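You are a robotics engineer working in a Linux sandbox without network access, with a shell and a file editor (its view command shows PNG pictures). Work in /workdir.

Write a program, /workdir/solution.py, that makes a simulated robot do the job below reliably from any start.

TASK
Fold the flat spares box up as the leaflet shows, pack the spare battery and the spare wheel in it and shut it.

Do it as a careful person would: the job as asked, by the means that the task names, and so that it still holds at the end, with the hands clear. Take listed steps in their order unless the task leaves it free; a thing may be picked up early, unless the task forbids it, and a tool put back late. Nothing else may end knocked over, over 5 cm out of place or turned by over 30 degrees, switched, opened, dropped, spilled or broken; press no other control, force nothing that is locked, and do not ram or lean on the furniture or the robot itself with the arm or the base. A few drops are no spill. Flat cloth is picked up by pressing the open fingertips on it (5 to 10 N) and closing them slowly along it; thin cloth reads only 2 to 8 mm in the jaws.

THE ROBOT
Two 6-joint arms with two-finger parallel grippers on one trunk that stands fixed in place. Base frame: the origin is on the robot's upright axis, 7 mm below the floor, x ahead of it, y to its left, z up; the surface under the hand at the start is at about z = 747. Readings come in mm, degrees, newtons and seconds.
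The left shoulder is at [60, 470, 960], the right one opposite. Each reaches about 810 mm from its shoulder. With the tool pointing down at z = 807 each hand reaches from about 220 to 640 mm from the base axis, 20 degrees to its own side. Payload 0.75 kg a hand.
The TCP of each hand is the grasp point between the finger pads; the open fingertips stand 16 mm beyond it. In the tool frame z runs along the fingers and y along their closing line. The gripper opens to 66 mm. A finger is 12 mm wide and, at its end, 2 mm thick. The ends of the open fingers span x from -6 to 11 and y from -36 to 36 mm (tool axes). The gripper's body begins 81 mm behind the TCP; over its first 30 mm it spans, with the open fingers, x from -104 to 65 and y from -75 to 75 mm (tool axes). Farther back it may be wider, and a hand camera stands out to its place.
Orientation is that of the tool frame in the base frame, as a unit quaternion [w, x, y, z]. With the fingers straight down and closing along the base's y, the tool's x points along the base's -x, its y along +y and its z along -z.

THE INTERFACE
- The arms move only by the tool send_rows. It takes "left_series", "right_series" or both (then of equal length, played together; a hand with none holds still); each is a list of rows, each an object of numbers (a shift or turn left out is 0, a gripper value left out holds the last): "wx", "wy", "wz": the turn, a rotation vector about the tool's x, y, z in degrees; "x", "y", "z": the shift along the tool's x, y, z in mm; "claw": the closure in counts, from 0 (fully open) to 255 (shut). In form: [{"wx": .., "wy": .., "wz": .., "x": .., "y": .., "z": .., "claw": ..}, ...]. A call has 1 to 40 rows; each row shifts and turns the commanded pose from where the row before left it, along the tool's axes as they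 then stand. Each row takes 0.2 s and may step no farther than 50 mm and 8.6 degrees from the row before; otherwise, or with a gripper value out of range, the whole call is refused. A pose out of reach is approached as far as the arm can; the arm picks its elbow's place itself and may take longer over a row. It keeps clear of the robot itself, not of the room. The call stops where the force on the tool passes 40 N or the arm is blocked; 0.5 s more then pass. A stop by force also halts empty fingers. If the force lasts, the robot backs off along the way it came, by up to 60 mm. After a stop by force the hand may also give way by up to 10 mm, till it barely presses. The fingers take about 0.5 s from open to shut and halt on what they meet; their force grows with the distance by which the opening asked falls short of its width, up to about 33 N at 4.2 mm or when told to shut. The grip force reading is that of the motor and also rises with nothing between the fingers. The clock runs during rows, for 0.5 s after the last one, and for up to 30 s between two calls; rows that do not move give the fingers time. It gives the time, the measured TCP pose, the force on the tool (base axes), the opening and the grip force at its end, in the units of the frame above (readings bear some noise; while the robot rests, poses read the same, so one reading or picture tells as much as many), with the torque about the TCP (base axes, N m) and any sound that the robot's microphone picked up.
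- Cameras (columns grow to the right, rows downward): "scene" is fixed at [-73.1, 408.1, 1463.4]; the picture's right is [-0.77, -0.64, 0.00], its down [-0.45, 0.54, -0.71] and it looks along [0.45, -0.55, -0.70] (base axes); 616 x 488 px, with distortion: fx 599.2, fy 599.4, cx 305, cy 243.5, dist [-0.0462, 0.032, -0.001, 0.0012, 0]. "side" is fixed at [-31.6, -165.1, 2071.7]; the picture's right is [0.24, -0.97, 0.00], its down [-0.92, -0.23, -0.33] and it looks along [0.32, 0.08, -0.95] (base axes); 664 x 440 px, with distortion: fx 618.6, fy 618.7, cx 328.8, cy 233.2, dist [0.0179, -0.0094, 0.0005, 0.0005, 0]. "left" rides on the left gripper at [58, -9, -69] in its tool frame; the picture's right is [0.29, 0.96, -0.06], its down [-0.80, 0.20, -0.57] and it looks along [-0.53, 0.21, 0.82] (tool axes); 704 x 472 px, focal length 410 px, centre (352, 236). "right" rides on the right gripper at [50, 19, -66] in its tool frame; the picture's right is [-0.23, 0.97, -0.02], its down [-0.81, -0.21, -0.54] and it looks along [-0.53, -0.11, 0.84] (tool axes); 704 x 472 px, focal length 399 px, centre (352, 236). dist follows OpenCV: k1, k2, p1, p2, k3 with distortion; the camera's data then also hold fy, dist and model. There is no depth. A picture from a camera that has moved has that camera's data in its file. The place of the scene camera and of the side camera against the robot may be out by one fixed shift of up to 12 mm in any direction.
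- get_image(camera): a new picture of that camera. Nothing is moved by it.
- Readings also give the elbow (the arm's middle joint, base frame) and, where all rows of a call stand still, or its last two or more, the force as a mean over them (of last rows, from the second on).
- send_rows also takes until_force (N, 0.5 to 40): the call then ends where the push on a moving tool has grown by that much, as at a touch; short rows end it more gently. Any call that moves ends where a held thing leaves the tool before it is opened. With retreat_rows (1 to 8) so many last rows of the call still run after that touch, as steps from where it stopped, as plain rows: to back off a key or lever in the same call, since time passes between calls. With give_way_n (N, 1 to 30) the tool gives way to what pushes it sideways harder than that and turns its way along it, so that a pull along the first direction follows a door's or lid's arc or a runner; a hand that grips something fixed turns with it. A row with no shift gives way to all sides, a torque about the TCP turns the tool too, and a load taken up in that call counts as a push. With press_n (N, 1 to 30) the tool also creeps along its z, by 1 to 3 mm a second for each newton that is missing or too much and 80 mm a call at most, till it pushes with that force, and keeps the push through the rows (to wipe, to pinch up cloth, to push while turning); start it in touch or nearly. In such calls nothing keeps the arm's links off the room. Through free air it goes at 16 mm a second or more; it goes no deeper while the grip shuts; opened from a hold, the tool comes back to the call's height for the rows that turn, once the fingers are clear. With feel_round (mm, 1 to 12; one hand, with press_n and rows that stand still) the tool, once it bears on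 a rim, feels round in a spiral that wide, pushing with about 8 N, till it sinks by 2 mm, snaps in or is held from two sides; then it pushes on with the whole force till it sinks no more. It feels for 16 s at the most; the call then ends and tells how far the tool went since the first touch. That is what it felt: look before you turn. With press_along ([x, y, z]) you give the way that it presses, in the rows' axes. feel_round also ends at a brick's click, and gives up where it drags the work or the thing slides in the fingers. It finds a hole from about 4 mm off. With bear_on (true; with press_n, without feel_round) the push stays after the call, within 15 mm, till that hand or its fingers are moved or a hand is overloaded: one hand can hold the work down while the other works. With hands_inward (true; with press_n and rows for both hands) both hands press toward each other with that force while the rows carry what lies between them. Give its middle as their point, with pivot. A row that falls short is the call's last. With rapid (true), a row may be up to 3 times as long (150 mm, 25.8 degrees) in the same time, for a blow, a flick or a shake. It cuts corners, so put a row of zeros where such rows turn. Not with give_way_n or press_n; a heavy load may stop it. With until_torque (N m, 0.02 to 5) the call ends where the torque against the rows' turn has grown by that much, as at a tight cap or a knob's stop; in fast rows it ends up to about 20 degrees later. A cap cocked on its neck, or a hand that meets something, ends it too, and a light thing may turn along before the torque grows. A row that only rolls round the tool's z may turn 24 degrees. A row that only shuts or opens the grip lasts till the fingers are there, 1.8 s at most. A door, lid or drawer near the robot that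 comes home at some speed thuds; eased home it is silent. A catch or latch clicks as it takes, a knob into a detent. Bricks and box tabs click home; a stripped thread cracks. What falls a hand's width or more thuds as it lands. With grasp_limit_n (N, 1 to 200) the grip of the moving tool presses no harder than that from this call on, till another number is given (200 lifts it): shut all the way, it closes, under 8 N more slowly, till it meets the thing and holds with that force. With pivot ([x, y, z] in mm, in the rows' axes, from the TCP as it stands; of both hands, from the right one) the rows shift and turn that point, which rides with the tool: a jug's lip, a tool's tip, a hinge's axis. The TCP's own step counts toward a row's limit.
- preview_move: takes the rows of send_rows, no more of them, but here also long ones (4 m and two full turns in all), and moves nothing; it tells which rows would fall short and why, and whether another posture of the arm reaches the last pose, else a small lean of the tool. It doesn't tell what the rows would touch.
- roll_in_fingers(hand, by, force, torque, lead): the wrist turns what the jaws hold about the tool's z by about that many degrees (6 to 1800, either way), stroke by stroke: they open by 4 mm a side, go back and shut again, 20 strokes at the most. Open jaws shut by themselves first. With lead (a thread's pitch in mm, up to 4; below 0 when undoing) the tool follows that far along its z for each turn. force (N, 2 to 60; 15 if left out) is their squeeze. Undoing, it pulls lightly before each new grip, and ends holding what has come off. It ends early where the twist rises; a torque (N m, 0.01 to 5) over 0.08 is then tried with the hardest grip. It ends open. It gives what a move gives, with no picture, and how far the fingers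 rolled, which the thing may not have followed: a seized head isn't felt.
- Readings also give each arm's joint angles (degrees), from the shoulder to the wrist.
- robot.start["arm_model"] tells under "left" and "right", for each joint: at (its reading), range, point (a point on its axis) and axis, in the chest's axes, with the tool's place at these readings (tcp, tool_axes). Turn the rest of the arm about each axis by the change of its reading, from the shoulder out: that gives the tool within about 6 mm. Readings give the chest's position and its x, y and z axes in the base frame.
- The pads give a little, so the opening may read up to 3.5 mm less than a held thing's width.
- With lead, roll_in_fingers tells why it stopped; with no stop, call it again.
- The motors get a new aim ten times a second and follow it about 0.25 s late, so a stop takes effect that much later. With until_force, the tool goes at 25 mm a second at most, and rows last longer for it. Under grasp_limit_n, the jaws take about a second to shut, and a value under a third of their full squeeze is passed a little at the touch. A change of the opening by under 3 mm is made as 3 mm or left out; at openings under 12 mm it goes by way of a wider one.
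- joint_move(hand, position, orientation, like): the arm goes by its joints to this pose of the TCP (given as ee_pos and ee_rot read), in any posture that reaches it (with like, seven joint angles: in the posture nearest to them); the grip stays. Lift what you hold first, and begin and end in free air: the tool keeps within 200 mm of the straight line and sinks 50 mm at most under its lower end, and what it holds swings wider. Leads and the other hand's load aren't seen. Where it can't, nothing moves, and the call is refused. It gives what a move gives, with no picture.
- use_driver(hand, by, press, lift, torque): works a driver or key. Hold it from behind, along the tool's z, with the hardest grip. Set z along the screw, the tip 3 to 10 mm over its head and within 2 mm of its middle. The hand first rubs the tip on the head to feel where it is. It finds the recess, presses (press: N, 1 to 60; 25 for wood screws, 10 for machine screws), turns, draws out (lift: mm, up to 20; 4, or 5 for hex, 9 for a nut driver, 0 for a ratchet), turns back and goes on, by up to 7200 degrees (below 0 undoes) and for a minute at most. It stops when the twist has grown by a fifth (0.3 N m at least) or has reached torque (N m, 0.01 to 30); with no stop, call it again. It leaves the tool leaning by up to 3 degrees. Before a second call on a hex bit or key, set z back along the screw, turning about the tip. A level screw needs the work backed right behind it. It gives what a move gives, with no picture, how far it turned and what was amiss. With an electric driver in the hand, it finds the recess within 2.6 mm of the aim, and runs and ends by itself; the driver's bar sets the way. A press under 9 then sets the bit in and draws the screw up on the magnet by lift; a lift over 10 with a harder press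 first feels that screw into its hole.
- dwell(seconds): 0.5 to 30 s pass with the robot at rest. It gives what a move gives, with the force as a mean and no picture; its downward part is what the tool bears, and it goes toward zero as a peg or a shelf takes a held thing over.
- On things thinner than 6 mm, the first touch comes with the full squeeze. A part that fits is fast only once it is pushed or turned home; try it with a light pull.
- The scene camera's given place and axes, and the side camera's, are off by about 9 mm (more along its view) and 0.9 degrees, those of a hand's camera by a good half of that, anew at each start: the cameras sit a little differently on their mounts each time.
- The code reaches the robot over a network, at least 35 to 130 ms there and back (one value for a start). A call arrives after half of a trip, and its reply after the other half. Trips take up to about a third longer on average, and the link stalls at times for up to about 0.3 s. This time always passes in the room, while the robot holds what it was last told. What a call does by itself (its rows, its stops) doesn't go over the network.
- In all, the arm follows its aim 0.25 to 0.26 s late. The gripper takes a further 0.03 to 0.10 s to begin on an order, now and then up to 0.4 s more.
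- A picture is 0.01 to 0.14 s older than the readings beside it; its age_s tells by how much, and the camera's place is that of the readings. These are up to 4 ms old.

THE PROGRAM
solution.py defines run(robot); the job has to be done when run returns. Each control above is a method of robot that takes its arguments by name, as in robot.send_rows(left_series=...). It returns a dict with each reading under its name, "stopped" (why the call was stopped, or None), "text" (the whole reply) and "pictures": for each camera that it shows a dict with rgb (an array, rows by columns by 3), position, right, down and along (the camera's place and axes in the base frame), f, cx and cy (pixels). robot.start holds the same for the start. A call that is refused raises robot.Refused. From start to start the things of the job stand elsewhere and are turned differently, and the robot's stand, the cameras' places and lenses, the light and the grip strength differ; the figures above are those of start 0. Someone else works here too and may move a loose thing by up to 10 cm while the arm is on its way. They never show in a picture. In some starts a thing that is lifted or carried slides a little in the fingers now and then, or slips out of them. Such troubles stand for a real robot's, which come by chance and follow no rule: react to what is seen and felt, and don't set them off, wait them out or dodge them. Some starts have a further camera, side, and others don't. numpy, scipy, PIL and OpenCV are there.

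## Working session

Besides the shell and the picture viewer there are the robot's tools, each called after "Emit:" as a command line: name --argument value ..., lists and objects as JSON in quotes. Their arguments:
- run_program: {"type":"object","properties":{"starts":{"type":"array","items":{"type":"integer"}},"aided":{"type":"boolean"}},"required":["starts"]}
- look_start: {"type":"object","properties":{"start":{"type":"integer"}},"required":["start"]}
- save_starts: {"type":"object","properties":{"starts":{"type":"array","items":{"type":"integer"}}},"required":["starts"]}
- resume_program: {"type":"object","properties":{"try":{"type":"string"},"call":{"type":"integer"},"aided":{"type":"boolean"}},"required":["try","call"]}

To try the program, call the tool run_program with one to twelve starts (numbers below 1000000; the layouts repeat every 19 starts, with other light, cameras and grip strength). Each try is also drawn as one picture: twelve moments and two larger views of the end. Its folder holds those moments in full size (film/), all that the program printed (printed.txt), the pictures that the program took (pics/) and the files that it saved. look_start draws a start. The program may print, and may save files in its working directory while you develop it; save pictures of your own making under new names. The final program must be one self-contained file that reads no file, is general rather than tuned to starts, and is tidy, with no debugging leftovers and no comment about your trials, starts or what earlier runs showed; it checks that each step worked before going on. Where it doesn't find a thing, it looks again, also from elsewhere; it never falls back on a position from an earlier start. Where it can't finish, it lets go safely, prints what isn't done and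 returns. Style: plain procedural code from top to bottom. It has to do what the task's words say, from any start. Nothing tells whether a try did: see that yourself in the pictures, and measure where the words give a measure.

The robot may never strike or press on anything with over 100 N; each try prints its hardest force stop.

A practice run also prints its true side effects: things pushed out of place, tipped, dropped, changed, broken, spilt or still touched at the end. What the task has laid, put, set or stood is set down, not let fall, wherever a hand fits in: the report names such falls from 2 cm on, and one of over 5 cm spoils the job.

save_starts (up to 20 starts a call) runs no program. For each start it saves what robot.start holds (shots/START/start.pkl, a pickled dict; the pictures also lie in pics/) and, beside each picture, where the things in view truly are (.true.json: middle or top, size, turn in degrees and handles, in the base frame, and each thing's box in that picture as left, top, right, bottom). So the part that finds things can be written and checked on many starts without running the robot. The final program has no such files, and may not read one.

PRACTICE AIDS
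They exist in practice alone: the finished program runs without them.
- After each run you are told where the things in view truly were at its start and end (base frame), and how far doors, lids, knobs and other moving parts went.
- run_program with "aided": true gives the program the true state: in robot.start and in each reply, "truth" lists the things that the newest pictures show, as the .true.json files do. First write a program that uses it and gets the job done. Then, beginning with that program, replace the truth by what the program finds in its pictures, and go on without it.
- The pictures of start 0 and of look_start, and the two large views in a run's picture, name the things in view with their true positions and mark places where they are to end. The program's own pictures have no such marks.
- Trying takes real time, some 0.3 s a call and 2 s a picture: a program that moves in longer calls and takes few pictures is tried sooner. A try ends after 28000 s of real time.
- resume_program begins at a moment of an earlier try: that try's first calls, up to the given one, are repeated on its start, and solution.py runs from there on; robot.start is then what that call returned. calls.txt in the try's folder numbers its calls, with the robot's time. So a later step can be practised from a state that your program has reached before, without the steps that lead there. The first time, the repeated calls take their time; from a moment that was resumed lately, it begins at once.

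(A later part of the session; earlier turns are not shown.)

```bash
cd /workdir && for r in 035 036 037 039 040 041 042 044 045 046 047 048; do echo "### $r"; cut -c1-170 runs/${r}_*/out.txt | head -70; done 2>/dev/null | head -330
```

```text
### 035
#55 down ang 0.0 A [9.1 1.8] B [-56.6  -1.3] g 65.8 0.1 [-2.  1. 12.] [ 389.6 -187.2   -0.9] 0
#56 shut ang 0.0 A [7.2 1.7] B [-56.1  -1.1] g 63.4 4.7 [-5.  6. 13.] [ 389.6 -187.4   -0.9] 0
#57 tilt 14 ang 20.0 A [7.3 1.9] B [-52.8  17.8] g 62.2 4.8 [-7. 10. 16.] [ 389.8 -187.4   -1.1] 0
#58 tilt 33 ang 40.4 A [6.  2.4] B [-43.   34.7] g 58.7 4.2 [-9. 10. 14.] [ 389.8 -187.4   -1.1] 0
#59 tilt 52 ang 55.0 A [-1.  4.] B [-32.8  45.1] g 52.0 6.5 [-13.  10.  14.] [ 389.4 -186.4   -0.9] 0
#61 off ang 23.1 A [-5.2 61. ] B [-71.2  61.2] g 66.0 0.1 [  5. -13.  -3.] [ 386.8 -174.4   -0.5] 0
#67 down ang 0.4 A [8.7 2.4] B [-51.3   1.7] g 60.0 0.0 [4. 1. 3.] [ 386.8 -174.4   -0.5] 0
#68 shut ang 0.5 A [-3.2  2.4] B [-44.7   2.1] g 41.5 21.0 [3. 1. 3.] [ 385.6 -174.    -0.5] 0
#69 tilt 14 ear 18.6 ang 13.1 A [-3.5  1.9] B [-43.9  11.5] g 41.5 21.2 [-11.  -5.  -5.] [ 385.4 -173.4   -0.9] 0
#70 tilt 28 ear 18.3 ang 27.2 A [-4.   3.4] B [-40.8  22.7] g 41.5 21.0 [-9. -4. -6.] [ 385.6 -172.2   -1.4] 1
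#71 tilt 42 ear 17.6 ang 41.1 A [-3.6  2.6] B [-34.8  29.9] g 41.5 21.0 [-2. -1.  4.] [ 385.  -171.2   -1.8] 0
#72 tilt 56 ear 16.8 ang 55.0 A [-3.6  3.3] B [-27.2  37.5] g 41.5 21.3 [-3. -2.  3.] [ 385.  -171.6   -2. ] 0
#73 back ang 30.8 A [-3.7  4.5] B [-38.9  26.4] g 41.5 20.8 [ 2.  0. -4.] [ 385.4 -173.6   -0.3] 1
#75 off ear 17.8 ang 24.7 A [ 0.5 74.4] B [-56.   74.5] g 56.5 0.0 [12.  4.  1.] [ 384.8 -172.8   -0.6] 0
#81 down ang 1.1 A [4.3 1.5] B [-61.5  -1.4] g 65.9 0.1 [ 2. -4. 15.] [ 384.8 -172.8   -0.6] 0
#82 shut ang 1.2 A [4.4 1.3] B [-54.7  -1.1] g 59.2 3.7 [-7.  4. 12.] [ 384.2 -174.    -0.6] 0
#83 tilt 14 ang 19.8 A [4.2 2.1] B [-52.3  17. ] g 58.4 4.9 [-8.  4. 13.] [ 384.2 -174.    -0.6] 0
#84 tilt 33 ang 39.8 A [3.9 2.6] B [-43.   33.9] g 56.4 3.7 [-9.  5. 14.] [ 384.2 -173.6   -0.5] 0
#85 tilt 52 ang 55.6 A [0.  4.1] B [-31.6  45.1] g 51.8 3.5 [-11.   6.  13.] [ 384.8 -171.4   -0.5] 0
#87 off ang 23.6 A [-3.  63.1] B [-68.9  63.4] g 65.9 0.1 [ 6. -7. -3.] [ 383.6 -163.4   -0.3] 2
#94 down ang -0.8 A [4.8 2.6] B [-55.1   2.6] g 59.9 0.0 [3. 1. 4.] [ 383.6 -163.4   -0.3] 2
#95 shut ang -0.8 A [-4.4  2.4] B [-45.8   2.4] g 41.4 20.8 [-1. -1.  5.] [ 383.4 -163.4   -0.3] 2
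#96 tilt 14 ear 24.1 ang 13.1 A [-3.2  3.2] B [-43.4  13.2] g 41.4 21.0 [-7. -5.  4.] [ 382.4 -163.6   -0.3] 2
#97 tilt 28 ear 24.0 ang 26.9 A [-2.6  3.8] B [-39.2  23.1] g 41.4 21.5 [-8. -6.  7.] [ 383.4 -163.2   -0.5] 2
#98 tilt 42 ear 23.2 ang 40.9 A [-1.4  4.6] B [-32.3  32.1] g 41.4 21.5 [-9. -5.  7.] [ 383.8 -162.8   -0.6] 2
#99 tilt 56 ear 22.7 ang 54.8 A [-0.4  4.9] B [-23.7  39.1] g 41.4 21.0 [-11.  -6.   9.] [ 384.2 -162.8   -0.6] 1
#100 back ang 31.1 A [-2.5  5. ] B [-37.5  27.2] g 41.4 21.1 [ 8.  5. -6.] [ 385.8 -163.    -0.6] 1
#102 off ear 22.6 ang 24.6 A [-0.9 72.1] B [-57.3  72.5] g 56.4 0.0 [ 7.  6. -3.] [ 388.8 -163.    -0.6] 2
MARK raised 102 t 164.1
#110 down d 18 ang 24.5 A [-6.3 10.5] B [-48.8   1.8] g 43.4 0.1 [-5. -4.  3.] [ 388.8 -163.    -0.6] 2
#111 near ang 23.8 A [-11.1   9. ] B [-40.3   3.1] g 29.8 0.7 [0. 0. 4.] [ 390.8 -163.2   -0.6] 2
#112 fork 37 ang 46.0 A [-12.5  13.8] B [-33.5  14.4] g 21.1 8.6 [-12. -11.   2.] [ 390.2 -163.6   -1.1] 0
#113 fork 53 ang 62.5 A [-9.3 18.2] B [-27.2  23.1] g 18.6 12.0 [-9. -8.  3.] [ 390.2 -163.6   -1.1] 0
   #114 stopped in row 4 (right hand): the held thing left the tool; the commanded pose is now the
#114 fork 77 ang 96.7 A [ 3.  26.6] B [-4.  30.4] g 8.0 14.1 [-1. -3.  2.] [ 398.4 -164.8   -0.8] 0
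#115 fork 102 ang 116.5 A [12.8 32.3] B [ 9.1 35.6] g 5.0 12.4 [-3. -3.  2.] [ 400.  -166.6   -1.1] 2
#116 fork 121 ang 124.2 A [15.8 31.4] B [12.4 35.5] g 5.3 13.1 [-3. -2.  4.] [ 393.2 -166.6   -1.1] 3
#117 fork 132 ang 134.1 A [20.3 29.1] B [18.7 31. ] g 2.4 21.3 [-3. -2.  2.] [ 392.6 -165.2   -1.4] 3
#118 push ang 137.2 A [20.4 19.3] B [18.9 21.1] g 2.3 20.7 [-4. -5.  6.] [ 387.4 -168.2   -2.6] 0
#119 over 138 ang 128.7 A [22.6  6.6] B [10.5 18.1] g 16.7 1.7 [ 0.  0. -0.] [ 375.2 -170.6   -1.1] 0
#120 over 147 ang 105.6 A [23.2  2.8] B [-1.6 15. ] g 27.7 0.0 [-0.  2. -1.] [ 360.4 -173.4    0.3] 0
#121 over 162 ang 84.0 A [23.7  2.2] B [-9.2  6.7] g 33.2 0.0 [5. 7. 7.] [ 350.  -174.4    1.4] 0
#122 over 178 ang 76.5 A [23.8  1.8] B [-9.7  1.9] g 33.5 0.0 [ 4.  7. 14.] [ 348.6 -174.4    1.5] 0
#124 off ang 73.8 A [-8.4 99.2] B [-58.7 100.2] g 50.4 0.0 [ 3.  1. -6.] [ 343.  -174.4    2.3] 0
   #127 right hand out of reach, approached as far as the arm can: row 1 (row 1: the arm would mee
   #128 right hand out of reach, approached as far as the arm can: row 5 (row 5: the arm would mee
#128 down d 18 ang 24.4 A [ 0.6 74.3] B [-41.6  64.2] g 43.4 0.0 [1. 2. 4.] [ 343.  -174.4    2.3] 0
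   #129 right hand out of reach, approached as far as the arm can: row 1 (row 1: the arm would mee
#129 near ang 24.4 A [-6.3 71.9] B [-34.9  65. ] g 29.4 0.0 [1. 3. 3.] [ 343.  -174.4    2.3] 0
   #130 right hand out of reach, approached as far as the arm can: row 1 (row 1: the arm would mee
#130 fork 37 ang 24.4 A [-13.2  55.8] B [-32.2  51.7] g 19.4 0.0 [-1. -2.  3.] [ 343.  -174.4    2.3] 0
#131 fork 53 ang 18.8 A [-13.   13.8] B [-29.1  18. ] g 16.6 0.1 [-6. -6.  3.] [ 343.4 -174.4    2.1] 0
#132 fork 77 ang 18.8 A [-7.6 23.7] B [-13.7  27. ] g 7.0 0.1 [-6. -8.  3.] [ 343.4 -174.4    2.1] 0
#133 fork 102 ang 18.8 A [ 2.1 27. ] B [ 2.1 27. ] g 0.0 16.9 [-9. -7.  2.] [ 343.4 -174.4    2.1] 0
#134 fork 121 ang 18.8 A [12.8 24.9] B [12.8 24.9] g 0.0 16.5 [-9. -7.  4.] [ 343.4 -174.4    2.1] 0
#135 fork 132 ang 18.8 A [20.2 21.9] B [20.2 21.9] g 0.0 16.6 [-10.  -6.   3.] [ 343.4 -174.4    2.1] 0
#136 push ang 18.8 A [19.5 12.8] B [19.5 12.8] g 0.0 17.1 [-8. -7.  4.] [ 343.4 -174.4    2.1] 0
#137 over 138 ang 18.8 A [31.5  3.5] B [20.5 14.2] g 15.4 0.0 [ 8.  6. -1.] [ 344.  -174.2    1.8] 0
#138 over 147 ang 18.8 A [32.2  2.6] B [ 8.4 14.5] g 26.6 0.0 [5. 7. 4.] [ 354.8 -171.8    1.2] 0
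#139 over 162 ang 18.8 A [34.   2.1] B [0.9 7.4] g 33.5 0.1 [4. 8. 3.] [ 365.4 -172.6    0.9] 0
#140 over 178 ang 18.8 A [34.7  1.6] B [1.8 2.1] g 32.9 0.0 [-6. -6. 23.] [ 366.8 -173.     0.6] 0
#142 off ang 18.5 A [23.  88.4] B [-26.9  88.3] g 49.9 0.0 [-1. -2. -6.] [ 362.6 -173.     0.8] 0
  T#143 end box [363.0, -173.0, 736.0] 1.0 tilt 0 near side 18.5, near back ear 22.6, far side 73.4, far back ear 9.9, near wing 1.4
MARK sides 143 t 219.9
### 036
#107 down d 19 ang 24.6 A [0.3 5.8] B [-46.9  -0.7] g 47.6 0.6 [-6. -8.  7.] [ 388.8 -163.    -0.6] 2
#108 shut ang 28.9 A [-5.3  4.6] B [-36.5   0.2] g 31.6 7.9 [-4. -5.  5.] [ 387.4 -162.8   -0.8] 0
#109 fork 47 ang 50.8 A [-5.3  9.6] B [-32.6  14.5] g 27.8 8.0 [-5. -7.  4.] [ 386.8 -163.4   -0.5] 0
#110 fork 79 ang 84.6 A [ 0.2 20.1] B [-13.7  27.6] g 15.8 8.0 [-7. -7.  4.] [ 386.8 -164.    -0.6] 0
#111 fork 114 ang 132.2 A [17.  21.3] B [15.4 22.9] g 2.3 20.9 [-11.  -8.   4.] [ 383.4 -165.4   -0.3] 1
#112 fork 132 ang 134.8 A [17.3 17. ] B [15.7 18.7] g 2.3 21.1 [-12.  -8.   5.] [ 391.4 -164.     0.2] 0
#113 back ang 88.7 A [ 1.3 27.2] B [-0.7 27.2] g 2.0 21.6 [ 7.  9. -4.] [ 389.6 -165.4   -0.9] 1
#115 off ang 73.6 A [19.  77.1] B [-21.  77.] g 40.0 0.2 [-2. -2. -6.] [ 389.6 -165.4   -0.9] 0
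#122 down a 43 ang 73.6 A [43.   1.6] B [-22.4   1.5] g 65.4 0.1 [ 2.  5. 22.] [ 389.6 -165.4   -0.9] 0
#123 near ang 73.5 A [42.8  1.6] B [-10.    1.6] g 52.8 0.0 [-9. -7. 19.] [ 387.2 -165.2   -0.6] 0
#124 tilt 88 ang 90.0 A [42.6  2.3] B [-5.2 13.1] g 49.0 0.2 [-8. -5. 17.] [ 387.2 -165.2   -0.6] 0
#125 tilt 104 ang 107.2 A [42.3  3.3] B [ 4. 22.] g 42.7 0.0 [-8. -5. 16.] [ 387.2 -165.2   -0.6] 0
#126 tilt 119 ang 122.2 A [42.6  2.9] B [14.  26.1] g 36.8 0.0 [-9. -7. 17.] [ 387.4 -165.2   -0.8] 0
#127 tilt 135 ang 137.0 A [41.5  3.6] B [24.4 25.5] g 27.8 0.0 [-15.  -8.  18.] [ 387.6 -165.2   -0.8] 0
#128 close 22 ang 143.8 A [38.3  4.5] B [26.3 20.2] g 19.8 9.0 [-0. -0. 17.] [ 390.8 -165.4   -1.1] 0
#129 close 16 ang 147.4 A [36.3  6.5] B [27.4 18.4] g 14.9 10.5 [-18. -12.  24.] [ 391.8 -164.8   -1.2] 0
   #130 stopped in row 2 (right hand): the force on the tool passed its limit at 40 N (the reading
#130 close 8 ang 144.6 A [33.   9.4] B [25.4 19.7] g 12.8 2.6 [4. 3. 2.] [ 394.4 -163.6   -1.5] 0
#131 open ang 83.9 A [36.6  4. ] B [-4.9 55.1] g 65.8 0.1 [12.  9. -5.] [ 400.2 -164.8   -1.8] 0
#132 off ang 83.9 A [34.8 81. ] B [-31.1  80.4] g 65.9 0.2 [ 6.  8. -3.] [ 400.2 -164.8   -1.8] 0
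#138 down d 19 ang 24.3 A [0.9 6. ] B [-45.5  -0.6] g 46.9 0.1 [4. 3. 3.] [ 400.2 -164.8   -1.8] 0
#139 shut ang 25.6 A [-8.2  5.1] B [-40.1   0.8] g 32.2 7.0 [-3. -1.  5.] [ 399.8 -164.8   -1.8] 0
#140 fork 47 ang 48.7 A [-8.7 11.1] B [-34.9  15.7] g 26.6 7.3 [-12.  -9.  -3.] [ 397.8 -165.2   -1.8] 0
#141 fork 79 ang 81.5 A [-3.2 22.4] B [-16.8  29.6] g 15.4 10.3 [-6. -5. -4.] [ 397.6 -165.4   -2.1] 0
#142 fork 114 ang 131.6 A [18.5 23.9] B [16.8 25.7] g 2.5 20.7 [-3. -2.  4.] [ 406.4 -166.2   -2.6] 1
#143 fork 132 ang 134.7 A [19.1 20.6] B [17.6 22.3] g 2.3 21.0 [-4. -2.  4.] [ 398.4 -165.    -3.2] 0
#144 back ang 89.8 A [ 0.4 30.7] B [-1.6 30.7] g 2.0 21.4 [11.  8.  1.] [ 399.2 -166.    -1.8] 1
#146 off ang 72.2 A [18.6 81.1] B [-21.4  81.2] g 40.0 0.2 [-4. -4. -5.] [ 399.  -165.6   -1.7] 0
#152 down a 43 ang 72.1 A [42.5  1.9] B [-23.1   2.3] g 65.6 0.0 [-4. -3. 16.] [ 399.  -165.6   -1.7] 0
#153 near ang 73.5 A [42.5  2. ] B [-11.5   1.9] g 54.0 0.2 [-14. -10.   3.] [ 397.8 -166.8   -1.8] 0
#154 tilt 87 ang 90.3 A [42.4  2.1] B [-6.6 13.1] g 50.2 0.0 [-12.  -8.   4.] [ 397.  -167.    -1.8] 0
#155 tilt 103 ang 106.8 A [42.7  3.2] B [ 2.7 22.5] g 44.4 0.5 [-8. -7.  5.] [ 396.6 -167.2   -2. ] 0
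   #156 stopped in row 3 (right hand): the force on the tool passed its limit at 40 N (the reading
#156 tilt 119 ang 122.2 A [39.6  3. ] B [11.7 25.4] g 35.8 0.1 [ 0. -2.  3.] [ 396.  -167.4   -2. ] 0
#157 tilt 135 ang 120.7 A [23.2  4.2] B [ 5.  26.7] g 28.9 0.0 [-4. -2.  9.] [ 381.  -166.6   -2.3] 0
   #158 stopped in row 2 (right hand): the held thing left the tool; the commanded pose is now the
#158 close 22 ang 134.7 A [21.3  5.1] B [11.8 17.2] g 15.4 2.3 [-0.  2.  2.] [ 380.6 -166.6   -2.1] 0
#159 close 16 ang 136.6 A [20.2  6.3] B [12.5 16.1] g 12.5 4.6 [-6. -4. 10.] [ 380.2 -166.6   -2.3] 0
#160 close 8 ang 138.4 A [12.3  8.6] B [ 9.5 12.2] g 4.6 6.4 [-5. -1. 13.] [ 373.6 -167.8   -0.9] 0
#161 open ang 79.1 A [16.   3.9] B [-24.8  55.2] g 65.6 0.0 [ 3.  3. -2.] [ 367.8 -165.2   -0.6] 0
#162 off ang 79.1 A [10.8 79.6] B [-55.2  80.7] g 66.0 0.0 [11.  9. -0.] [ 367.8 -165.2   -0.6] 0
  T#163 end box [368.0, -165.0, 736.0] -1.0 tilt 0 far side 79.1, far back ear 7.1, near side 83.5, near front ear -9.4, near back ear -3.0
MARK sides 163 t 252.2
### 037
#115 off ang 73.7 A [20.2 77.2] B [-19.8  77.2] g 40.0 0.2 [-1. -1. -5.] [ 388.6 -166.4   -0.9] 0
#131 off ang 70.6 A [19.6 76.2] B [-20.4  76.3] g 40.0 0.1 [ 1.  2. -6.] [ 389.6 -169.4   -0.3] 0
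MARK forked 131 t 209.6
   at 138 30 136.1 [0.13, -0.33, -0.04]
#142 off ang 81.1 A [23.3 72.5] B [-21.2  72.3] g 44.5 0.0 [-1. -1. -6.] [ 389.8 -169.8   -0.6] 0
   at 138 0 135.9 [-0.01, 0.26, -0.04]
#155 off ang 73.4 A [20.  72.4] B [-25.4  72.7] g 45.4 0.1 [ 2.  1. -5.] [ 388.8 -169.2   -0.6] 0
   at 138 30 136.0 [0.07, -0.33, -0.08]
#169 off ang 81.1 A [22.8 72.3] B [-22.6  72.3] g 45.4 0.1 [-1. -2. -6.] [ 388.6 -170.8   -0.8] 0
   at 138 0 135.7 [0.09, 0.28, -0.02]
   at 90 0 90.0 [-0.14, -0.15, 0.0]
   at 138 0 135.9 [-0.03, 0.25, -0.1]
   at 90 0 90.3 [0.16, -0.16, 0.05]
   at 138 0 136.0 [-0.08, 0.24, -0.08]
#184 off ang 77.6 A [25.1 72.1] B [-20.1  72.2] g 45.2 0.1 [ 2.  0. -5.] [ 388.2 -174.4   -0.5] 0
  T#185 end box [388.0, -174.0, 736.0] 0.0 tilt 0 far side 77.6, far front ear -1.3, far back ear 9.1, near side 80.8, near back ear 7.3
  T#188 end box [388.0, -174.0, 736.0] 0.0 tilt 0 far side 77.6, far front ear -1.3, far back ear 9.1, near side 80.8, near back ear 7.3
MARK sides 188 t 402.6
### 039
grip 51.5 12.3
grip 33.5 11.9
#241 grip [-2.0] [347.4  10.6  -0.3] 0 | l g2/21 F[-1 -3 10] m[1 0 2] | r g0/16 F[-2 -4 14] m[0 2 1]
#243 in [140.1] [347.4  10.8  -0.5] 0 | l g2/20 F[-3 11  7] m[1 3 2] | r g0/16 F[-1 -5 15] m[0 2 1]
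#246 off [81.6] [347.4  10.8  -0.5] 0 | l g30/0 F[ 0  0 -6] m[1 0 0] | r g0/17 F[-1 -5 15] m[0 2 1]
#252 grip [-0.3] [347.4  11.   -0.5] 0 | l g2/21 F[-10   8   2] m[-1  2 -4] | r g0/16 F[-2 -4 14] m[0 2 1]
#254 in [137.8] [347.2  11.4  -0.1] 0 | l g2/21 F[-13  14   1] m[-2  1 -3] | r g0/16 F[-3 -3 14] m[0 2 1]
#257 off [80.2] [347.4  11.4  -0.3] 0 | l g30/0 F[-1  0 -6] m[ 0 -1 -1] | r g0/16 F[-1 -3 14] m[0 2 1]
MARK ears 259 t 532.6
#276 tip [8.8] [345.4  11.6  -0.3] 9 | l g0/16 F[-3  4 20] m[ 1 -1  1] | r g2/21 F[ -5 -12   2] m[ 0 -1 -1]
#277 tip [17.7] [345.4  15.   -0.5] 18 | l g0/16 F[-3  2 19] m[ 1 -1  1] | r g2/21 F[ -6 -15   2] m[ 0 -3 -2]
#278 tip [27.0] [345.4  21.   -0.5] 27 | l g0/17 F[-2  2 20] m[ 1 -1  1] | r g2/21 F[ -5 -20   0] m[ 0 -3 -1]
#280 back [15.4] [345.4  14.   -0.5] 15 | l g0/16 F[-4  4 21] m[ 1 -1  1] | r g2/21 F[ 5 12 -5] m[ 0 -3 -3]
#284 off [11.9] [345.2  13.   -0.6] 0 | l g0/17 F[-1  0 -7] m[ 2  1 -4] | r g40/0 F[-1 -2 -6] m[-1 -1 -2]
MARK tipped 285 t 582.0
#300 under [11.0, -0.5, -0.5] [345.4  13.4  -0.3] 0 | l g0/16 F[-10  16   7] m[-1 10 -4] | r g0/17 F[ 2  0 23] m[0 0 0]
#301 up 50 [39.8, 7.6, 6.4] [345.4  13.4  -0.3] 0 | l g0/16 F[-1  2 -8] m[ 0  4 -2] | r g0/16 F[ 2  2 20] m[0 0 1]
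#302 up 90 [75.7, 7.8, 6.8] [345.4  13.4  -0.3] 0 | l g0/16 F[-7  8  2] m[ 1  3 -2] | r g0/16 F[ 2  2 21] m[0 0 1]
#303 over 24 [92.1, 9.1, 7.3] [345.4  13.4  -0.3] 0 | l g0/16 F[-6  9  4] m[ 2  3 -1] | r g0/16 F[ 2  2 21] m[0 0 1]
#304 over 48 [95.1, 24.0, 12.7] [345.6  13.4  -0.3] 0 | l g0/16 F[-7 10  6] m[2 2 1] | r g0/17 F[ 3  2 20] m[0 0 1]
#305 over 72 [95.3, 48.1, 12.7] [345.6  13.4  -0.3] 0 | l g0/16 F[-7  9  7] m[2 1 3] | r g0/17 F[ 3  2 20] m[0 0 1]
#306 over 96 [96.0, 46.5, 25.7] [346.2  12.2  -0.6] 0 | l g0/16 F[-10  18  24] m[ 4  0 14] | r g0/17 F[ 2  1 22] m[ 1 -1  0]
#307 open [61.9, 54.7, 56.9] [346.2  12.2  -0.6] 0 | l g52/0 F[  0 -12  14] m[  3 -19  32] | r g0/17 F[ 2  2 21] m[ 1 -1  0]
   #308 stopped in row 2 (left hand): the force on the tool passed its limit at 40 N (the readings
#308 down 110 [61.6, 55.4, 64.9] [346.2  12.2  -0.6] 0 | l g46/0 F[-2  0  4] m[0 0 0] | r g0/16 F[0 0 4] m[0 0 0]
#309 down 125 [68.2, 49.1, 71.9] [346.4  12.2  -0.8] 0 | l g39/0 F[-13   6  35] m[  5 -18  38] | r g0/16 F[1 2 0] m[0 0 0]
#310 down 140 [71.5, 45.9, 76.3] [346.8  11.8  -0.6] 0 | l g32/0 F[-16   7  31] m[  5 -21  38] | r g0/16 F[1 2 1] m[0 0 0]
#311 down 155 [73.6, 45.3, 77.3] [346.8  11.8  -0.6] 0 | l g23/0 F[-12   2  24] m[  5 -24  35] | r g0/16 F[0 1 2] m[0 0 0]
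#312 down 168 [75.0, 45.4, 77.5] [346.8  11.8  -0.6] 0 | l g15/0 F[-8 -1 20] m[  5 -25  33] | r g0/16 F[0 2 2] m[0 0 0]
#313 down 178 [75.1, 45.4, 77.6] [346.8  11.8  -0.6] 0 | l g8/0 F[-7 -1 19] m[  5 -25  33] | r g0/17 F[1 2 1] m[0 0 0]
#314 squeeze [79.3, 44.2, 80.9] [346.8  12.4  -0.8] 0 | l g0/15 F[-3 -5 19] m[  5 -22  29] | r g0/16 F[1 2 2] m[0 0 0]
< truncated lines 161-202 >
... F[-1 -3 17] m[0 1 1]
  T#323 end box [344.0, 12.0, 736.0] -1.0 tilt 0 inner 37.9, rim 51.4, front 52.8, far front ear 80.2, near front ear 81.6, near side 81.2, near back ear 7.4, far side 77
MARK front 323 t 634.6
### 042
#290 down d 21 [11.9, 0.5, 0.7] [345.2  13.   -0.6] 0 | l g59/0 F[-4  4  7] m[-1  0 -1] | r g40/0 F[-2 -2 -6] m[-1 -1 -1]
#291 shut [9.5, 1.2, 2.0] [345.4  12.6  -0.3] 0 | l g35/2 F[-5  6  5] m[ 0  1 -1] | r g40/0 F[-1  0 -6] m[-1 -1 -1]
#292 fork 23 [3.1, 12.8, 22.5] [344.8  14.    0.6] 0 | l g26/10 F[-5  4  7] m[-3  3 -5] | r g40/0 F[-1 -1 -7] m[-1 -1 -1]
#293 fork 54 [3.0, 13.5, 53.7] [344.4  15.4   0.3] 0 | l g16/10 F[-5  7  5] m[-3  2 -6] | r g40/0 F[-2 -2 -6] m[-1 -1 -1]
#294 fork 87 [5.5, 11.2, 98.7] [343.2  24.   -0.6] 0 | l g4/7 F[-7 12  5] m[-2  4 -9] | r g40/0 F[-1 -1 -6] m[-1 -1 -1]
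#295 fork 105 [5.5, 10.7, 106.3] [343.2  16.2  -0.6] 0 | l g3/5 F[-7 12  6] m[-1  4 -8] | r g40/0 F[-1 -2 -6] m[-1 -1 -1]
#296 back [12.2, 2.0, 57.5] [341.8  11.8  -1.2] 0 | l g3/5 F[ 7 -7 -6] m[ 0 -2  0] | r g40/0 F[ 0 -3 -6] m[-1 -1 -1]
#298 off [10.2, 1.3, 54.1] [341.8  11.8  -1.2] 0 | l g40/0 F[ 8 -7 -5] m[ 0 -3  0] | r g40/0 F[-2 -2 -7] m[-1 -1 -1]
MARK hook 299 t 601.3
#315 behind [10.2, 1.3, 54.1, 81.1, 75.7, 81.1, 79.6] [341.8  11.8  -1.2] 0 | l g0/16 F[-2  1  4] m[ 0  0 -1] | r g0/17 F[-3 -4 19] m[1 2 1]
#317 to (24, 10, 76) [19.5, 5.3, 82.2, 81.1, 75.7, 81.1, 79.6] [341.8  11.8  -1.2] 0 | l g0/16 F[-7  7  2] m[ 1  3 -1] | r g0/16 F[-4 -4 19] m[1 2 1]
#318 to (45, 10, 78) [14.4, 5.4, 85.5, 81.1, 75.7, 81.1, 79.6] [341.8  11.8  -1.2] 0 | l g30/1 F[-6  7  3] m[ 1  3 -1] | r g0/17 F[-4 -3 19] m[1 2 1]
#319 to (70, 10, 78) [10.6, 7.2, 102.6, 81.1, 75.7, 81.1, 79.6] [341.8  11.8  -1.2] 0 | l g56/1 F[-6  8  5] m[1 3 0] | r g0/16 F[-4 -4 19] m[1 2 1]
#320 to (89, 12, 80) [15.7, 9.2, 135.0, 81.1, 75.7, 82.5, 82.5] [341.8  11.8  -1.2] 0 | l g57/1 F[-6 10  5] m[ 0  3 -1] | r g0/16 F[-3 -4 19] m[1 2 0]
#321 to (89, 30, 84) [11.1, 9.0, 154.5, 81.1, 75.7, 83.6, 83.3] [341.8  11.8  -1.2] 0 | l g52/1 F[-5  7  6] m[0 2 0] | r g0/17 F[-4 -4 18] m[1 2 0]
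#322 to (89, 45, 84) [0.3, 5.5, 146.8, 81.1, 75.7, 81.6, 80.2] [341.8  11.8  -1.2] 0 | l g37/0 F[-4  5  5] m[-1  3 -2] | r g0/18 F[-4 -2 19] m[1 2 0]
#323 to (89, 58, 84) [0.7, 5.0, 144.4, 81.1, 75.7, 81.6, 80.2] [341.8  11.8  -1.2] 0 | l g31/0 F[-6  6  5] m[-2  3 -3] | r g0/16 F[-4 -3 18] m[1 2 0]
#324 to (89, 65, 90) [6.4, 1.5, 80.4, 81.1, 75.7, 81.6, 80.2] [341.8  11.8  -1.2] 0 | l g23/0 F[-7  8  2] m[-3  5 -8] | r g0/17 F[-4 -3 20] m[1 2 0]
#325 squeeze [6.4, 1.5, 80.3, 81.1, 75.7, 81.6, 80.2] [341.8  11.8  -1.2] 0 | l g0/16 F[-5  9  2] m[-1  1 -2] | r g0/17 F[-4 -4 19] m[1 2 0]
#326 wait [6.4, 1.5, 80.3, 81.1, 75.7, 81.6, 80.2] [341.8  11.8  -1.2] 0 | l g0/16 F[-5  9  2] m[-1  1 -2] | r g0/16 F[-3 -4 19] m[1 2 0]
#327 push 10 [6.4, 1.5, 80.3, 81.1, 75.7, 81.6, 80.2] [341.8  11.8  -1.2] 0 | l g0/17 F[-1  0  6] m[-3  4 -7] | r g0/16 F[-4 -3 19] m[1 2 0]
#328 push 20 [6.4, 1.5, 80.3, 81.1, 75.7, 81.6, 80.2] [341.8  11.8  -1.2] 0 | l g0/17 F[ 1 -2 16] m[-3  4 -7] | r g0/16 F[-3 -2 18] m[1 2 0]
#329 push 30 [6.4, 1.5, 80.3, 81.1, 75.7, 81.6, 80.2] [341.8  11.8  -1.2] 0 | l g0/17 F[ 3 -4 21] m[-3  4 -7] | r g0/16 F[-3 -2 17] m[1 2 0]
   #331 stopped in row 2 (left hand): the force on the tool passed its limit at 50 N (the readings
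#332 off [6.5, 1.3, 80.0, 81.1, 75.7, 81.5, 80.1] [341.8  12.2  -1.2] 0 | l g41/0 F[ 0  0 -6] m[ 2 -5  7] | r g0/16 F[1 1 0] m[0 0 0]
  T#335 end box [342.0, 12.0, 736.0] -1.0 tilt 0 inner 80.0, front 6.5, far front ear 80.1, near front ear 81.5, rim 1.3, near side 81.1, far side 75.7, far back ear 9.3,
MARK front 335 t 649.0
### 044
grip 51.5 12.4
grip 33.5 14.0
MARK moved 227 t 466.2
#239 135 [125.9] [346.2  11.8  -0.6] 0 | l g0/16 F[-1  0 14] m[1 0 0] | r g0/16 F[ -9 -10   3] m[-4  2  2]
#240 145 [136.2, -2.9, -2.3] [346.2  11.8  -0.6] 0 | l g0/17 F[ 0  0 14] m[1 0 0] | r g0/16 F[-10 -10  10] m[-8  0 -1]
#241 152 [141.5, -12.7, -13.5] [346.2  11.8  -0.6] 0 | l g0/16 F[-1  0 15] m[1 0 0] | r g0/16 F[-8 -9 17] m[-8  1  1]
#242 158 [147.0, -27.3, -28.2] [346.2  11.8  -0.6] 0 | l g0/17 F[ 0  0 14] m[1 0 0] | r g0/16 F[-10 -11  22] m[-9  1  2]
#243 held [156.3] [346.4  11.8  -0.5] 0 | l g0/16 F[ 0  0 16] m[1 0 0] | r g0/16 F[-5 -4 14] m[-6  1 -2]
#245 off [92.0, -32.4, -32.4] [346.4  11.8  -0.5] 0 | l g0/16 F[-1  1 16] m[1 0 0] | r g0/16 F[ 0 -2 -6] m[0 0 0]
#253 135 [124.9] [345.8  12.   -0.6] 0 | l g0/17 F[-1  1 16] m[0 0 0] | r g0/16 F[14 10  1] m[ 7 -3  5]
#254 145 [135.2, -1.6, -1.0] [345.8  12.   -0.6] 0 | l g0/16 F[ 0  1 15] m[0 0 0] | r g0/16 F[13 10  2] m[ 6 -3  5]
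#255 152 [140.0, -9.2, -9.4] [345.8  12.   -0.6] 0 | l g0/16 F[ 0 -1 14] m[0 0 0] | r g0/16 F[ 8  4 14] m[ 8 -3  5]
#256 158 [145.8, -24.4, -25.6] [345.8  12.   -0.6] 0 | l g0/17 F[-1  0 14] m[0 0 0] | r g0/16 F[ 7  2 19] m[ 8 -3  6]
#257 held [158.8] [345.6  12.   -0.8] 0 | l g0/17 F[-1  1 15] m[0 0 0] | r g0/16 F[ 8  5 12] m[ 4 -3 -2]
#259 off [93.2, -38.1, -38.1] [345.6  12.   -0.8] 0 | l g0/16 F[-1  1 17] m[0 1 0] | r g0/16 F[ 0  0 -6] m[ 1  0 -1]
MARK flat 261 t 531.3
#278 grip [-32.8] [344.4  13.6  -0.3] 0 | l g2/22 F[1 2 5] m[0 0 0] | r g0/16 F[-2 -4 14] m[-1  1  1]
#280 in [140.1] [344.4  13.6  -0.3] 0 | l g2/21 F[-1  5  7] m[1 0 0] | r g0/16 F[-3 -3 14] m[-1  1  1]
#283 off [81.7] [344.4  13.6  -0.3] 0 | l g30/0 F[ 0  1 -7] m[ 1 -2 -2] | r g0/16 F[-2 -3 14] m[0 1 1]
#290 grip [-37.8] [344.4  13.6  -0.3] 0 | l g2/21 F[-1  1  3] m[ 1 -1 -1] | r g0/16 F[-2 -3 15] m[-1  1  1]
#292 in [139.5] [343.8  13.8   0. ] 0 | l g2/21 F[-9 12  3] m[1 1 0] | r g0/17 F[-2 -3 13] m[-1  1  0]
#295 off [81.3] [343.8  13.8   0. ] 0 | l g30/0 F[ 0  0 -7] m[ 1 -1  0] | r g0/17 F[-3 -3 14] m[-1  1  0]
#312 tip [8.6] [340.8  14.6  -0.1] 9 | l g0/17 F[-2  0 14] m[0 0 1] | r g2/21 F[ -3 -10  -1] m[-1 -2 -2]
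#313 tip [17.4] [340.8  18.    0. ] 17 | l g0/16 F[-2  0 15] m[0 0 1] | r g2/21 F[ -7 -14   1] m[-1 -3 -3]
#314 tip [26.9] [340.8  24.    0. ] 27 | l g0/16 F[-2  2 14] m[1 0 1] | r g2/21 F[ -8 -22   1] m[-1 -3 -1]
#316 back [15.6] [340.6  17.   -0.2] 16 | l g0/16 F[-2  1 16] m[1 0 1] | r g2/21 F[ 5 13 -5] m[-1 -3 -3]
#320 off [12.0] [340.6  16.2   0.2] 0 | l g0/16 F[ 0  1 -6] m[-1  0  2] | r g40/0 F[-1 -1 -6] m[-1  0  0]
MARK tipped 321 t 652.5
#329 down d 21 [12.0, 0.5, 0.7] [340.6  16.2   0.2] 0 | l g60/1 F[-6  4  6] m[-1  1 -1] | r g40/0 F[-1 -1 -6] m[-1  0  1]
#330 shut [11.9, 0.5, 0.7] [340.6  16.2   0.2] 0 | l g41/0 F[-5  5  4] m[0 1 0] | r g40/0 F[ 0 -2 -6] m[0 0 1]
#331 fork 18 [5.8, 12.9, 18.0] [340.2  14.8   0. ] 0 | l g26/10 F[-5  6  5] m[-1  0 -1] | r g40/0 F[ 0 -1 -6] m[0 0 1]
#332 fork 45 [5.5, 14.0, 45.6] [337.8  19.2  -0.6] 0 | l g15/10 F[-6  6  6] m[-2  1 -2] | r g40/0 F[-2 -1 -6] m[0 0 1]
#333 fork 74 [10.9, 11.9, 85.4] [338.8  29.    0. ] 0 | l g2/21 F[-7 10  5] m[-3  3 -5] | r g40/0 F[-1 -2 -6] m[0 0 1]
#334 fork 92 [11.3, 10.8, 87.5] [339.6  18.2   0.5] 0 | l g2/21 F[-7 11  5] m[-3  2 -5] | r g40/0 F[ 0 -2 -7] m[0 0 1]
#344 lift (30, 118) [33.0, 8.0, 77.6, 88.0, 87.4, 82.5, 81.7] [339.4  18.    0.5] 0 | l g2/21 F[-6 12  0] m[-1  1 -2] | r g0/17 F[ 3 -2 22] m[0 0 1]
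#345 lift (50, 120) [52.7, 5.3, 63.3, 86.4, 85.7, 84.7, 84.1] [339.4  18.    0.5] 0 | l g2/21 F[-8 15  0] m[-2  1 -3] | r g0/17 F[ 2  0 21] m[0 0 1]
#346 lift (70, 120) [69.5, 2.8, 49.7, 86.1, 85.7, 87.0, 86.8] [339.4  18.    0.5] 0 | l g2/21 F[-10  17  -1] m[-1  3 -5] | r g0/17 F[ 3  0 21] m[0 0 1]
#347 lift (88, 120) [86.4, 0.3, 35.9, 86.1, 85.7, 89.2, 89.1] [339.4  18.    0.5] 0 | l g2/21 F[-11  20  -4] m[-1  4 -5] | r g0/16 F[ 4 -1 21] m[0 0 1]
#349 back [55.2, 0.0, 44.5, 86.1, 85.7, 84.9, 84.6] [338.6  18.6   0.9] 0 | l g2/21 F[  9 -13  -8] m[-3 -1 -4] | r g0/16 F[ 4  1 20] m[0 1 1]
#351 off [46.7, 0.0, 44.5, 86.1, 85.7, 83.3, 82.9] [338.6  18.6   0.9] 0 | l g30/0 F[ 0  1 -6] m[-1  0 -1] | r g0/16 F[ 3  1 18] m[0 1 1]
MARK hook 351 t 699.3
#357 behind [46.7, 0.0, 44.5, 86.1, 85.7, 83.3, 82.9] [338.6  18.6   0.9] 0 | l g56/0 F[0 0 5] m[0 0 1] | r g0/16 F[ 2  1 19] m[0 1 1]
#359 to (70, 6, 60) [71.8, 2.6, 58.8, 85.5, 85.3, 87.1, 87.0] [338.6  18.6   0.9] 0 | l g56/0 F[-6  7  3] m[-1  1  0] | r g0/16 F[ 2  1 19] m[0 1 1]
#360 to (88, 12, 78) [90.4, 6.6, 77.8, 85.5, 85.3, 89.9, 90.0] [338.6  18.6   0.9] 0 | l g50/0 F[-5  7  5] m[-1  1  1] | r g0/17 F[ 3  0 18] m[0 1 1]
#361 to (89, 30, 80) [90.5, 9.6, 93.0, 85.5, 85.3, 90.2, 90.3] [338.6  18.6   0.9] 0 | l g50/0 F[-5  7  6] m[0 0 3] | r g0/17 F[ 2  0 18] m[0 1 1]
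#362 to (89, 45, 82) [88.6, 9.7, 120.1, 85.5, 85.3, 89.4, 89.4] [338.8  18.2   0.6] 0 | l g39/0 F[-4  5  5] m[-1  2  0] | r g0/16 F[ 3  0 20] m[0 1 1]
   #363 stopped in row 3 (left hand): the held thing left the tool; the commanded pose is now the 
#363 to (89, 58, 84) [90.4, 14.8, 127.4, 86.1, 86.1, 89.9, 89.9] [338.8  18.2   0.6] 0 | l g32/2 F[-2  3  1] m[0 0 0] | r g0/17 F[-4 -4  4] m[0 0 0]
#364 to (89, 65, 90) [90.4, 26.4, 126.1, 86.6, 86.6, 89.9, 89.9] [339.8  17.6   0.1] 0 | l g25/8 F[-6  8  2] m[ 0 -1  2] | r g0/16 F[0 1 0] m[0 1 1]
#365 squeeze [90.5, 46.9, 124.1, 87.2, 87.2, 89.9, 89.9] [344.6  16.4   0.9] 1 | l g13/15 F[-1  2  3] m[ 4 -4  8] | r g0/16 F[1 0 0] m[0 1 1]
#366 wait [90.6, 58.5, 120.8, 87.7, 87.7, 90.0, 90.0] [344.4  14.4   0.9] 0 | l g8/21 F[-5  8  2] m[ 3 -4  7] | r g0/16 F[0 0 1] m[0 1 1]
#367 push 10 [90.5, 58.9, 120.5, 87.8, 87.8, 90.0, 90.0] [344.2  14.4   1.1] 0 | l g8/21 F[ 0  2 10] m[ 3 -4  7] | r g0/17 F[0 0 1] m[0 1 1]
#368 push 20 [90.5, 59.4, 120.0, 87.8, 87.8, 90.0, 90.0] [344.2  14.4   1.1] 0 | l g8/20 F[ 1  2 20] m[ 3 -4  7] | r g0/17 F[1 0 2] m[0 1 1]
#369 push 30 [90.5, 60.0, 119.4, 87.9, 87.9, 90.0, 90.0] [344.   14.4   1.1] 0 | l g8/21 F[ 2 -3 25] m[ 3 -4  6] | r g0/17 F[0 0 1] m[0 1 1]
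#371 open [87.7, 41.7, 107.2, 87.9, 87.9, 89.4, 89.4] [341.4  30.2   1.4] 0 | l g30/0 F[-3  5  5] m[-2  3 -7] | r g0/17 F[2 0 1] m[0 1 1]
#372 off [86.6, 31.0, 111.2, 91.9, 88.1, 89.5, 89.2] [342.6  39.    2.6] 15 | l g35/21 F[  3  -4 -21] m[ -3   3 -10] | r g0/16 F[-2 -3 15] m[ 3  9 17]
  T#375 end box [345.0, 28.0, 796.0] 1.0 tilt 8 front 87.2, inner 111.6, rim 36.1, near front ear 89.5, far front ear 89.4, near side 91.9, near back ear -32.7, far side 
MARK front 375 t 730.9
### 045
#357 behind [46.7, 0.0, 44.5, 86.1, 85.7, 83.3, 82.9] [338.6  18.6   0.9] 0 | l g56/0 F[0 0 4] m[1 0 1] | r g0/17 F[ 3  1 18] m[0 1 1]
#359 to (70, 6, 60) [71.8, 2.6, 58.9, 85.5, 85.3, 87.1, 87.0] [338.6  18.6   0.9] 0 | l g56/0 F[-6  7  2] m[-1  1  1] | r g0/16 F[ 3  0 20] m[0 1 1]
#360 to (88, 12, 78) [90.5, 6.6, 77.6, 85.5, 85.3, 90.0, 90.1] [338.6  18.6   0.9] 0 | l g50/0 F[-6  8  5] m[-1  1  1] | r g0/16 F[ 3  0 18] m[0 1 1]
#361 to (89, 30, 80) [90.5, 9.5, 93.2, 85.5, 85.3, 90.2, 90.3] [338.6  18.6   0.9] 0 | l g50/0 F[-5  7  7] m[0 0 3] | r g0/17 F[ 2  0 19] m[0 1 1]
#362 to (89, 45, 82) [89.7, 10.2, 124.9, 85.5, 85.5, 89.6, 89.6] [338.6  18.6   0.9] 0 | l g33/5 F[-5  8  8] m[-1  3 -1] | r g0/16 F[ 2  1 20] m[0 1 1]
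#363 to (89, 58, 84) [90.4, 17.2, 127.3, 86.1, 86.1, 89.9, 89.9] [338.6  18.6   0.9] 0 | l g28/8 F[-4  8 11] m[-1  2  2] | r g0/17 F[ 4  0 19] m[0 1 1]
#364 to (89, 65, 90) [90.4, 24.0, 126.6, 86.4, 86.4, 89.9, 89.9] [338.6  18.6   0.9] 0 | l g26/7 F[-7  9 11] m[ 0 -1  3] | r g0/16 F[ 3  1 19] m[0 1 1]
#365 squeeze [90.5, 41.0, 124.7, 87.0, 87.0, 89.9, 89.9] [338.6  18.6   0.9] 0 | l g16/20 F[-7  6 11] m[ 0 -4  6] | r g0/16 F[ 3 -1 18] m[0 1 1]
#366 wait [90.6, 58.7, 120.6, 87.7, 87.7, 90.0, 90.0] [338.8  18.2   0.6] 0 | l g8/14 F[-5  9  9] m[0 0 4] | r g0/17 F[ 2 -1 21] m[0 0 1]
MARK closed 366 t 721.6
#368 roll 6 [90.5, 59.8, 119.6, 87.8, 87.8, 90.0, 90.0] [338.8  18.2   0.6] 0 | l g9/15 F[-3  6 12] m[ 0 -1  0] | r g0/16 F[ 2  2 22] m[0 0 1]
#369 roll 12 [90.5, 60.3, 119.2, 87.9, 87.9, 90.0, 90.0] [338.8  18.2   0.6] 0 | l g12/21 F[-5  9 13] m[ 0 -1 -1] | r g0/16 F[ 3 -1 20] m[0 0 1]
#370 roll 18 [90.5, 60.5, 119.0, 87.9, 87.9, 90.0, 90.0] [338.8  18.2   0.6] 0 | l g16/21 F[-5  8 12] m[-1 -1 -1] | r g0/16 F[ 2  0 20] m[0 0 1]
#371 roll 24 [90.5, 60.6, 118.9, 87.9, 87.9, 90.0, 90.0] [338.8  18.2   0.6] 0 | l g20/21 F[-5  8 10] m[-1 -1 -3] | r g0/17 F[ 2  0 21] m[0 0 1]
#372 wait [90.5, 60.7, 118.8, 88.0, 88.0, 90.0, 90.0] [338.8  18.2   0.6] 0 | l g20/21 F[-5  8 10] m[-1 -1 -3] | r g0/17 F[ 2  1 22] m[0 0 1]
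#374 open [89.3, 51.5, 113.0, 88.0, 88.0, 89.5, 89.5] [338.8  18.2   0.6] 0 | l g49/0 F[-6  7  5] m[ 0  3 -1] | r g0/17 F[ 3  1 22] m[0 0 1]
  T#376 end box [339.0, 18.0, 735.0] 1.0 tilt 0 front 89.2, inner 112.4, rim 51.3, far front ear 89.5, near side 88.0, near back ear -32.3, far side 88.0, far back ear -3
MARK front 376 t 731.5
### 046
#368 light [90.5, 59.6, 119.8, 87.8, 87.8, 90.0, 90.0] [338.8  18.2   0.6] 0 | l g8/14 F[-10  11   8] m[0 0 3] | r g0/17 F[ 2  0 21] m[0 1 0]
#372 there [90.5, 59.9, 119.5, 87.9, 87.9, 90.0, 90.0] [338.8  17.6   0.5] 0 | l g8/14 F[-8 10  7] m[ 0 -1  3] | r g0/16 F[2 3 5] m[-1  1  1]
   #373 right hand out of reach, approached as far as the arm can: row 1 (row 1: the arm would mee
#373 press 10 [90.5, 60.0, 119.5, 88.0, 88.0, 90.0, 90.0] [338.8  17.6   0.5] 0 | l g8/14 F[-9  8  6] m[ 0 -1  3] | r g0/16 F[2 4 8] m[0 0 0]
   #374 right hand out of reach, approached as far as the arm can: row 1 (row 1: the arm would mee
#374 press 18 [90.5, 60.0, 119.4, 88.0, 88.0, 90.0, 90.0] [338.8  17.6   0.5] 0 | l g8/14 F[-9  9  7] m[ 0 -1  3] | r g0/17 F[2 6 8] m[0 0 0]
   #375 right hand out of reach, approached as far as the arm can: row 1 (row 1: the arm would mee
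#375 press 26 [90.5, 60.3, 119.2, 88.0, 88.0, 90.0, 90.0] [338.8  17.6   0.5] 0 | l g8/14 F[-9 10  7] m[ 0 -1  3] | r g0/17 F[ 4  7 11] m[0 0 0]
#376 wait [90.5, 60.5, 118.9, 88.0, 88.0, 90.0, 90.0] [338.6  17.6   0.3] 0 | l g8/15 F[-7  9  7] m[ 0 -1  3] | r g0/16 F[ 3  8 11] m[0 0 0]
#377 squeeze [90.5, 60.6, 118.9, 88.0, 88.0, 90.0, 90.0] [338.6  17.6   0.3] 0 | l g8/14 F[-9  9  6] m[ 0 -1  3] | r g0/16 F[ 3  9 10] m[0 0 0]
#378 wait [90.5, 60.6, 118.8, 88.0, 88.0, 90.0, 90.0] [338.4  17.6   0.3] 0 | l g8/14 F[-7 10  6] m[ 0 -1  3] | r g0/16 F[ 4  9 11] m[0 0 0]
#379 open [90.2, 58.0, 94.6, 88.0, 88.0, 89.7, 89.7] [338.4  17.6   0.3] 0 | l g50/0 F[-8  7  4] m[-1 -1  1] | r g0/17 F[ 3  9 10] m[0 0 0]
#380 wait [90.2, 58.0, 94.5, 88.0, 88.0, 89.7, 89.7] [338.4  17.6   0.3] 0 | l g50/0 F[-8  8  2] m[-1 -1  1] | r g0/16 F[3 8 9] m[0 0 0]
#381 off [57.2, 34.4, 72.1, 88.0, 88.0, 86.4, 86.4] [338.2  15.    0.6] 0 | l g50/0 F[-8  6  3] m[ 0 -1  1] | r g0/16 F[ 0 -1 -5] m[-1 -3 -7]
  T#383 end box [338.0, 15.0, 736.0] 1.0 tilt 0 front 57.2, inner 72.1, rim 34.4, far front ear 86.4, near front ear 86.4, near side 88.0, far side 88.0, near back ear -3
MARK front 383 t 750.6
### 047
#320 wait [88.7, 89.0, 73.3, 89.2, 89.2, 89.5, 89.5] [345.4  12.8  -0.8] 0 | l g19/19 F[-6  5  6] m[-1 -5  3] | r g0/16 F[-1 -1 18] m[0 0 0]
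#321 wait [88.6, 87.3, 76.0, 89.1, 89.0, 89.5, 89.5] [345.4  12.8  -0.8] 0 | l g19/18 F[-6  5  6] m[-1 -5  3] | r g0/16 F[ 0  0 18] m[0 0 0]
```

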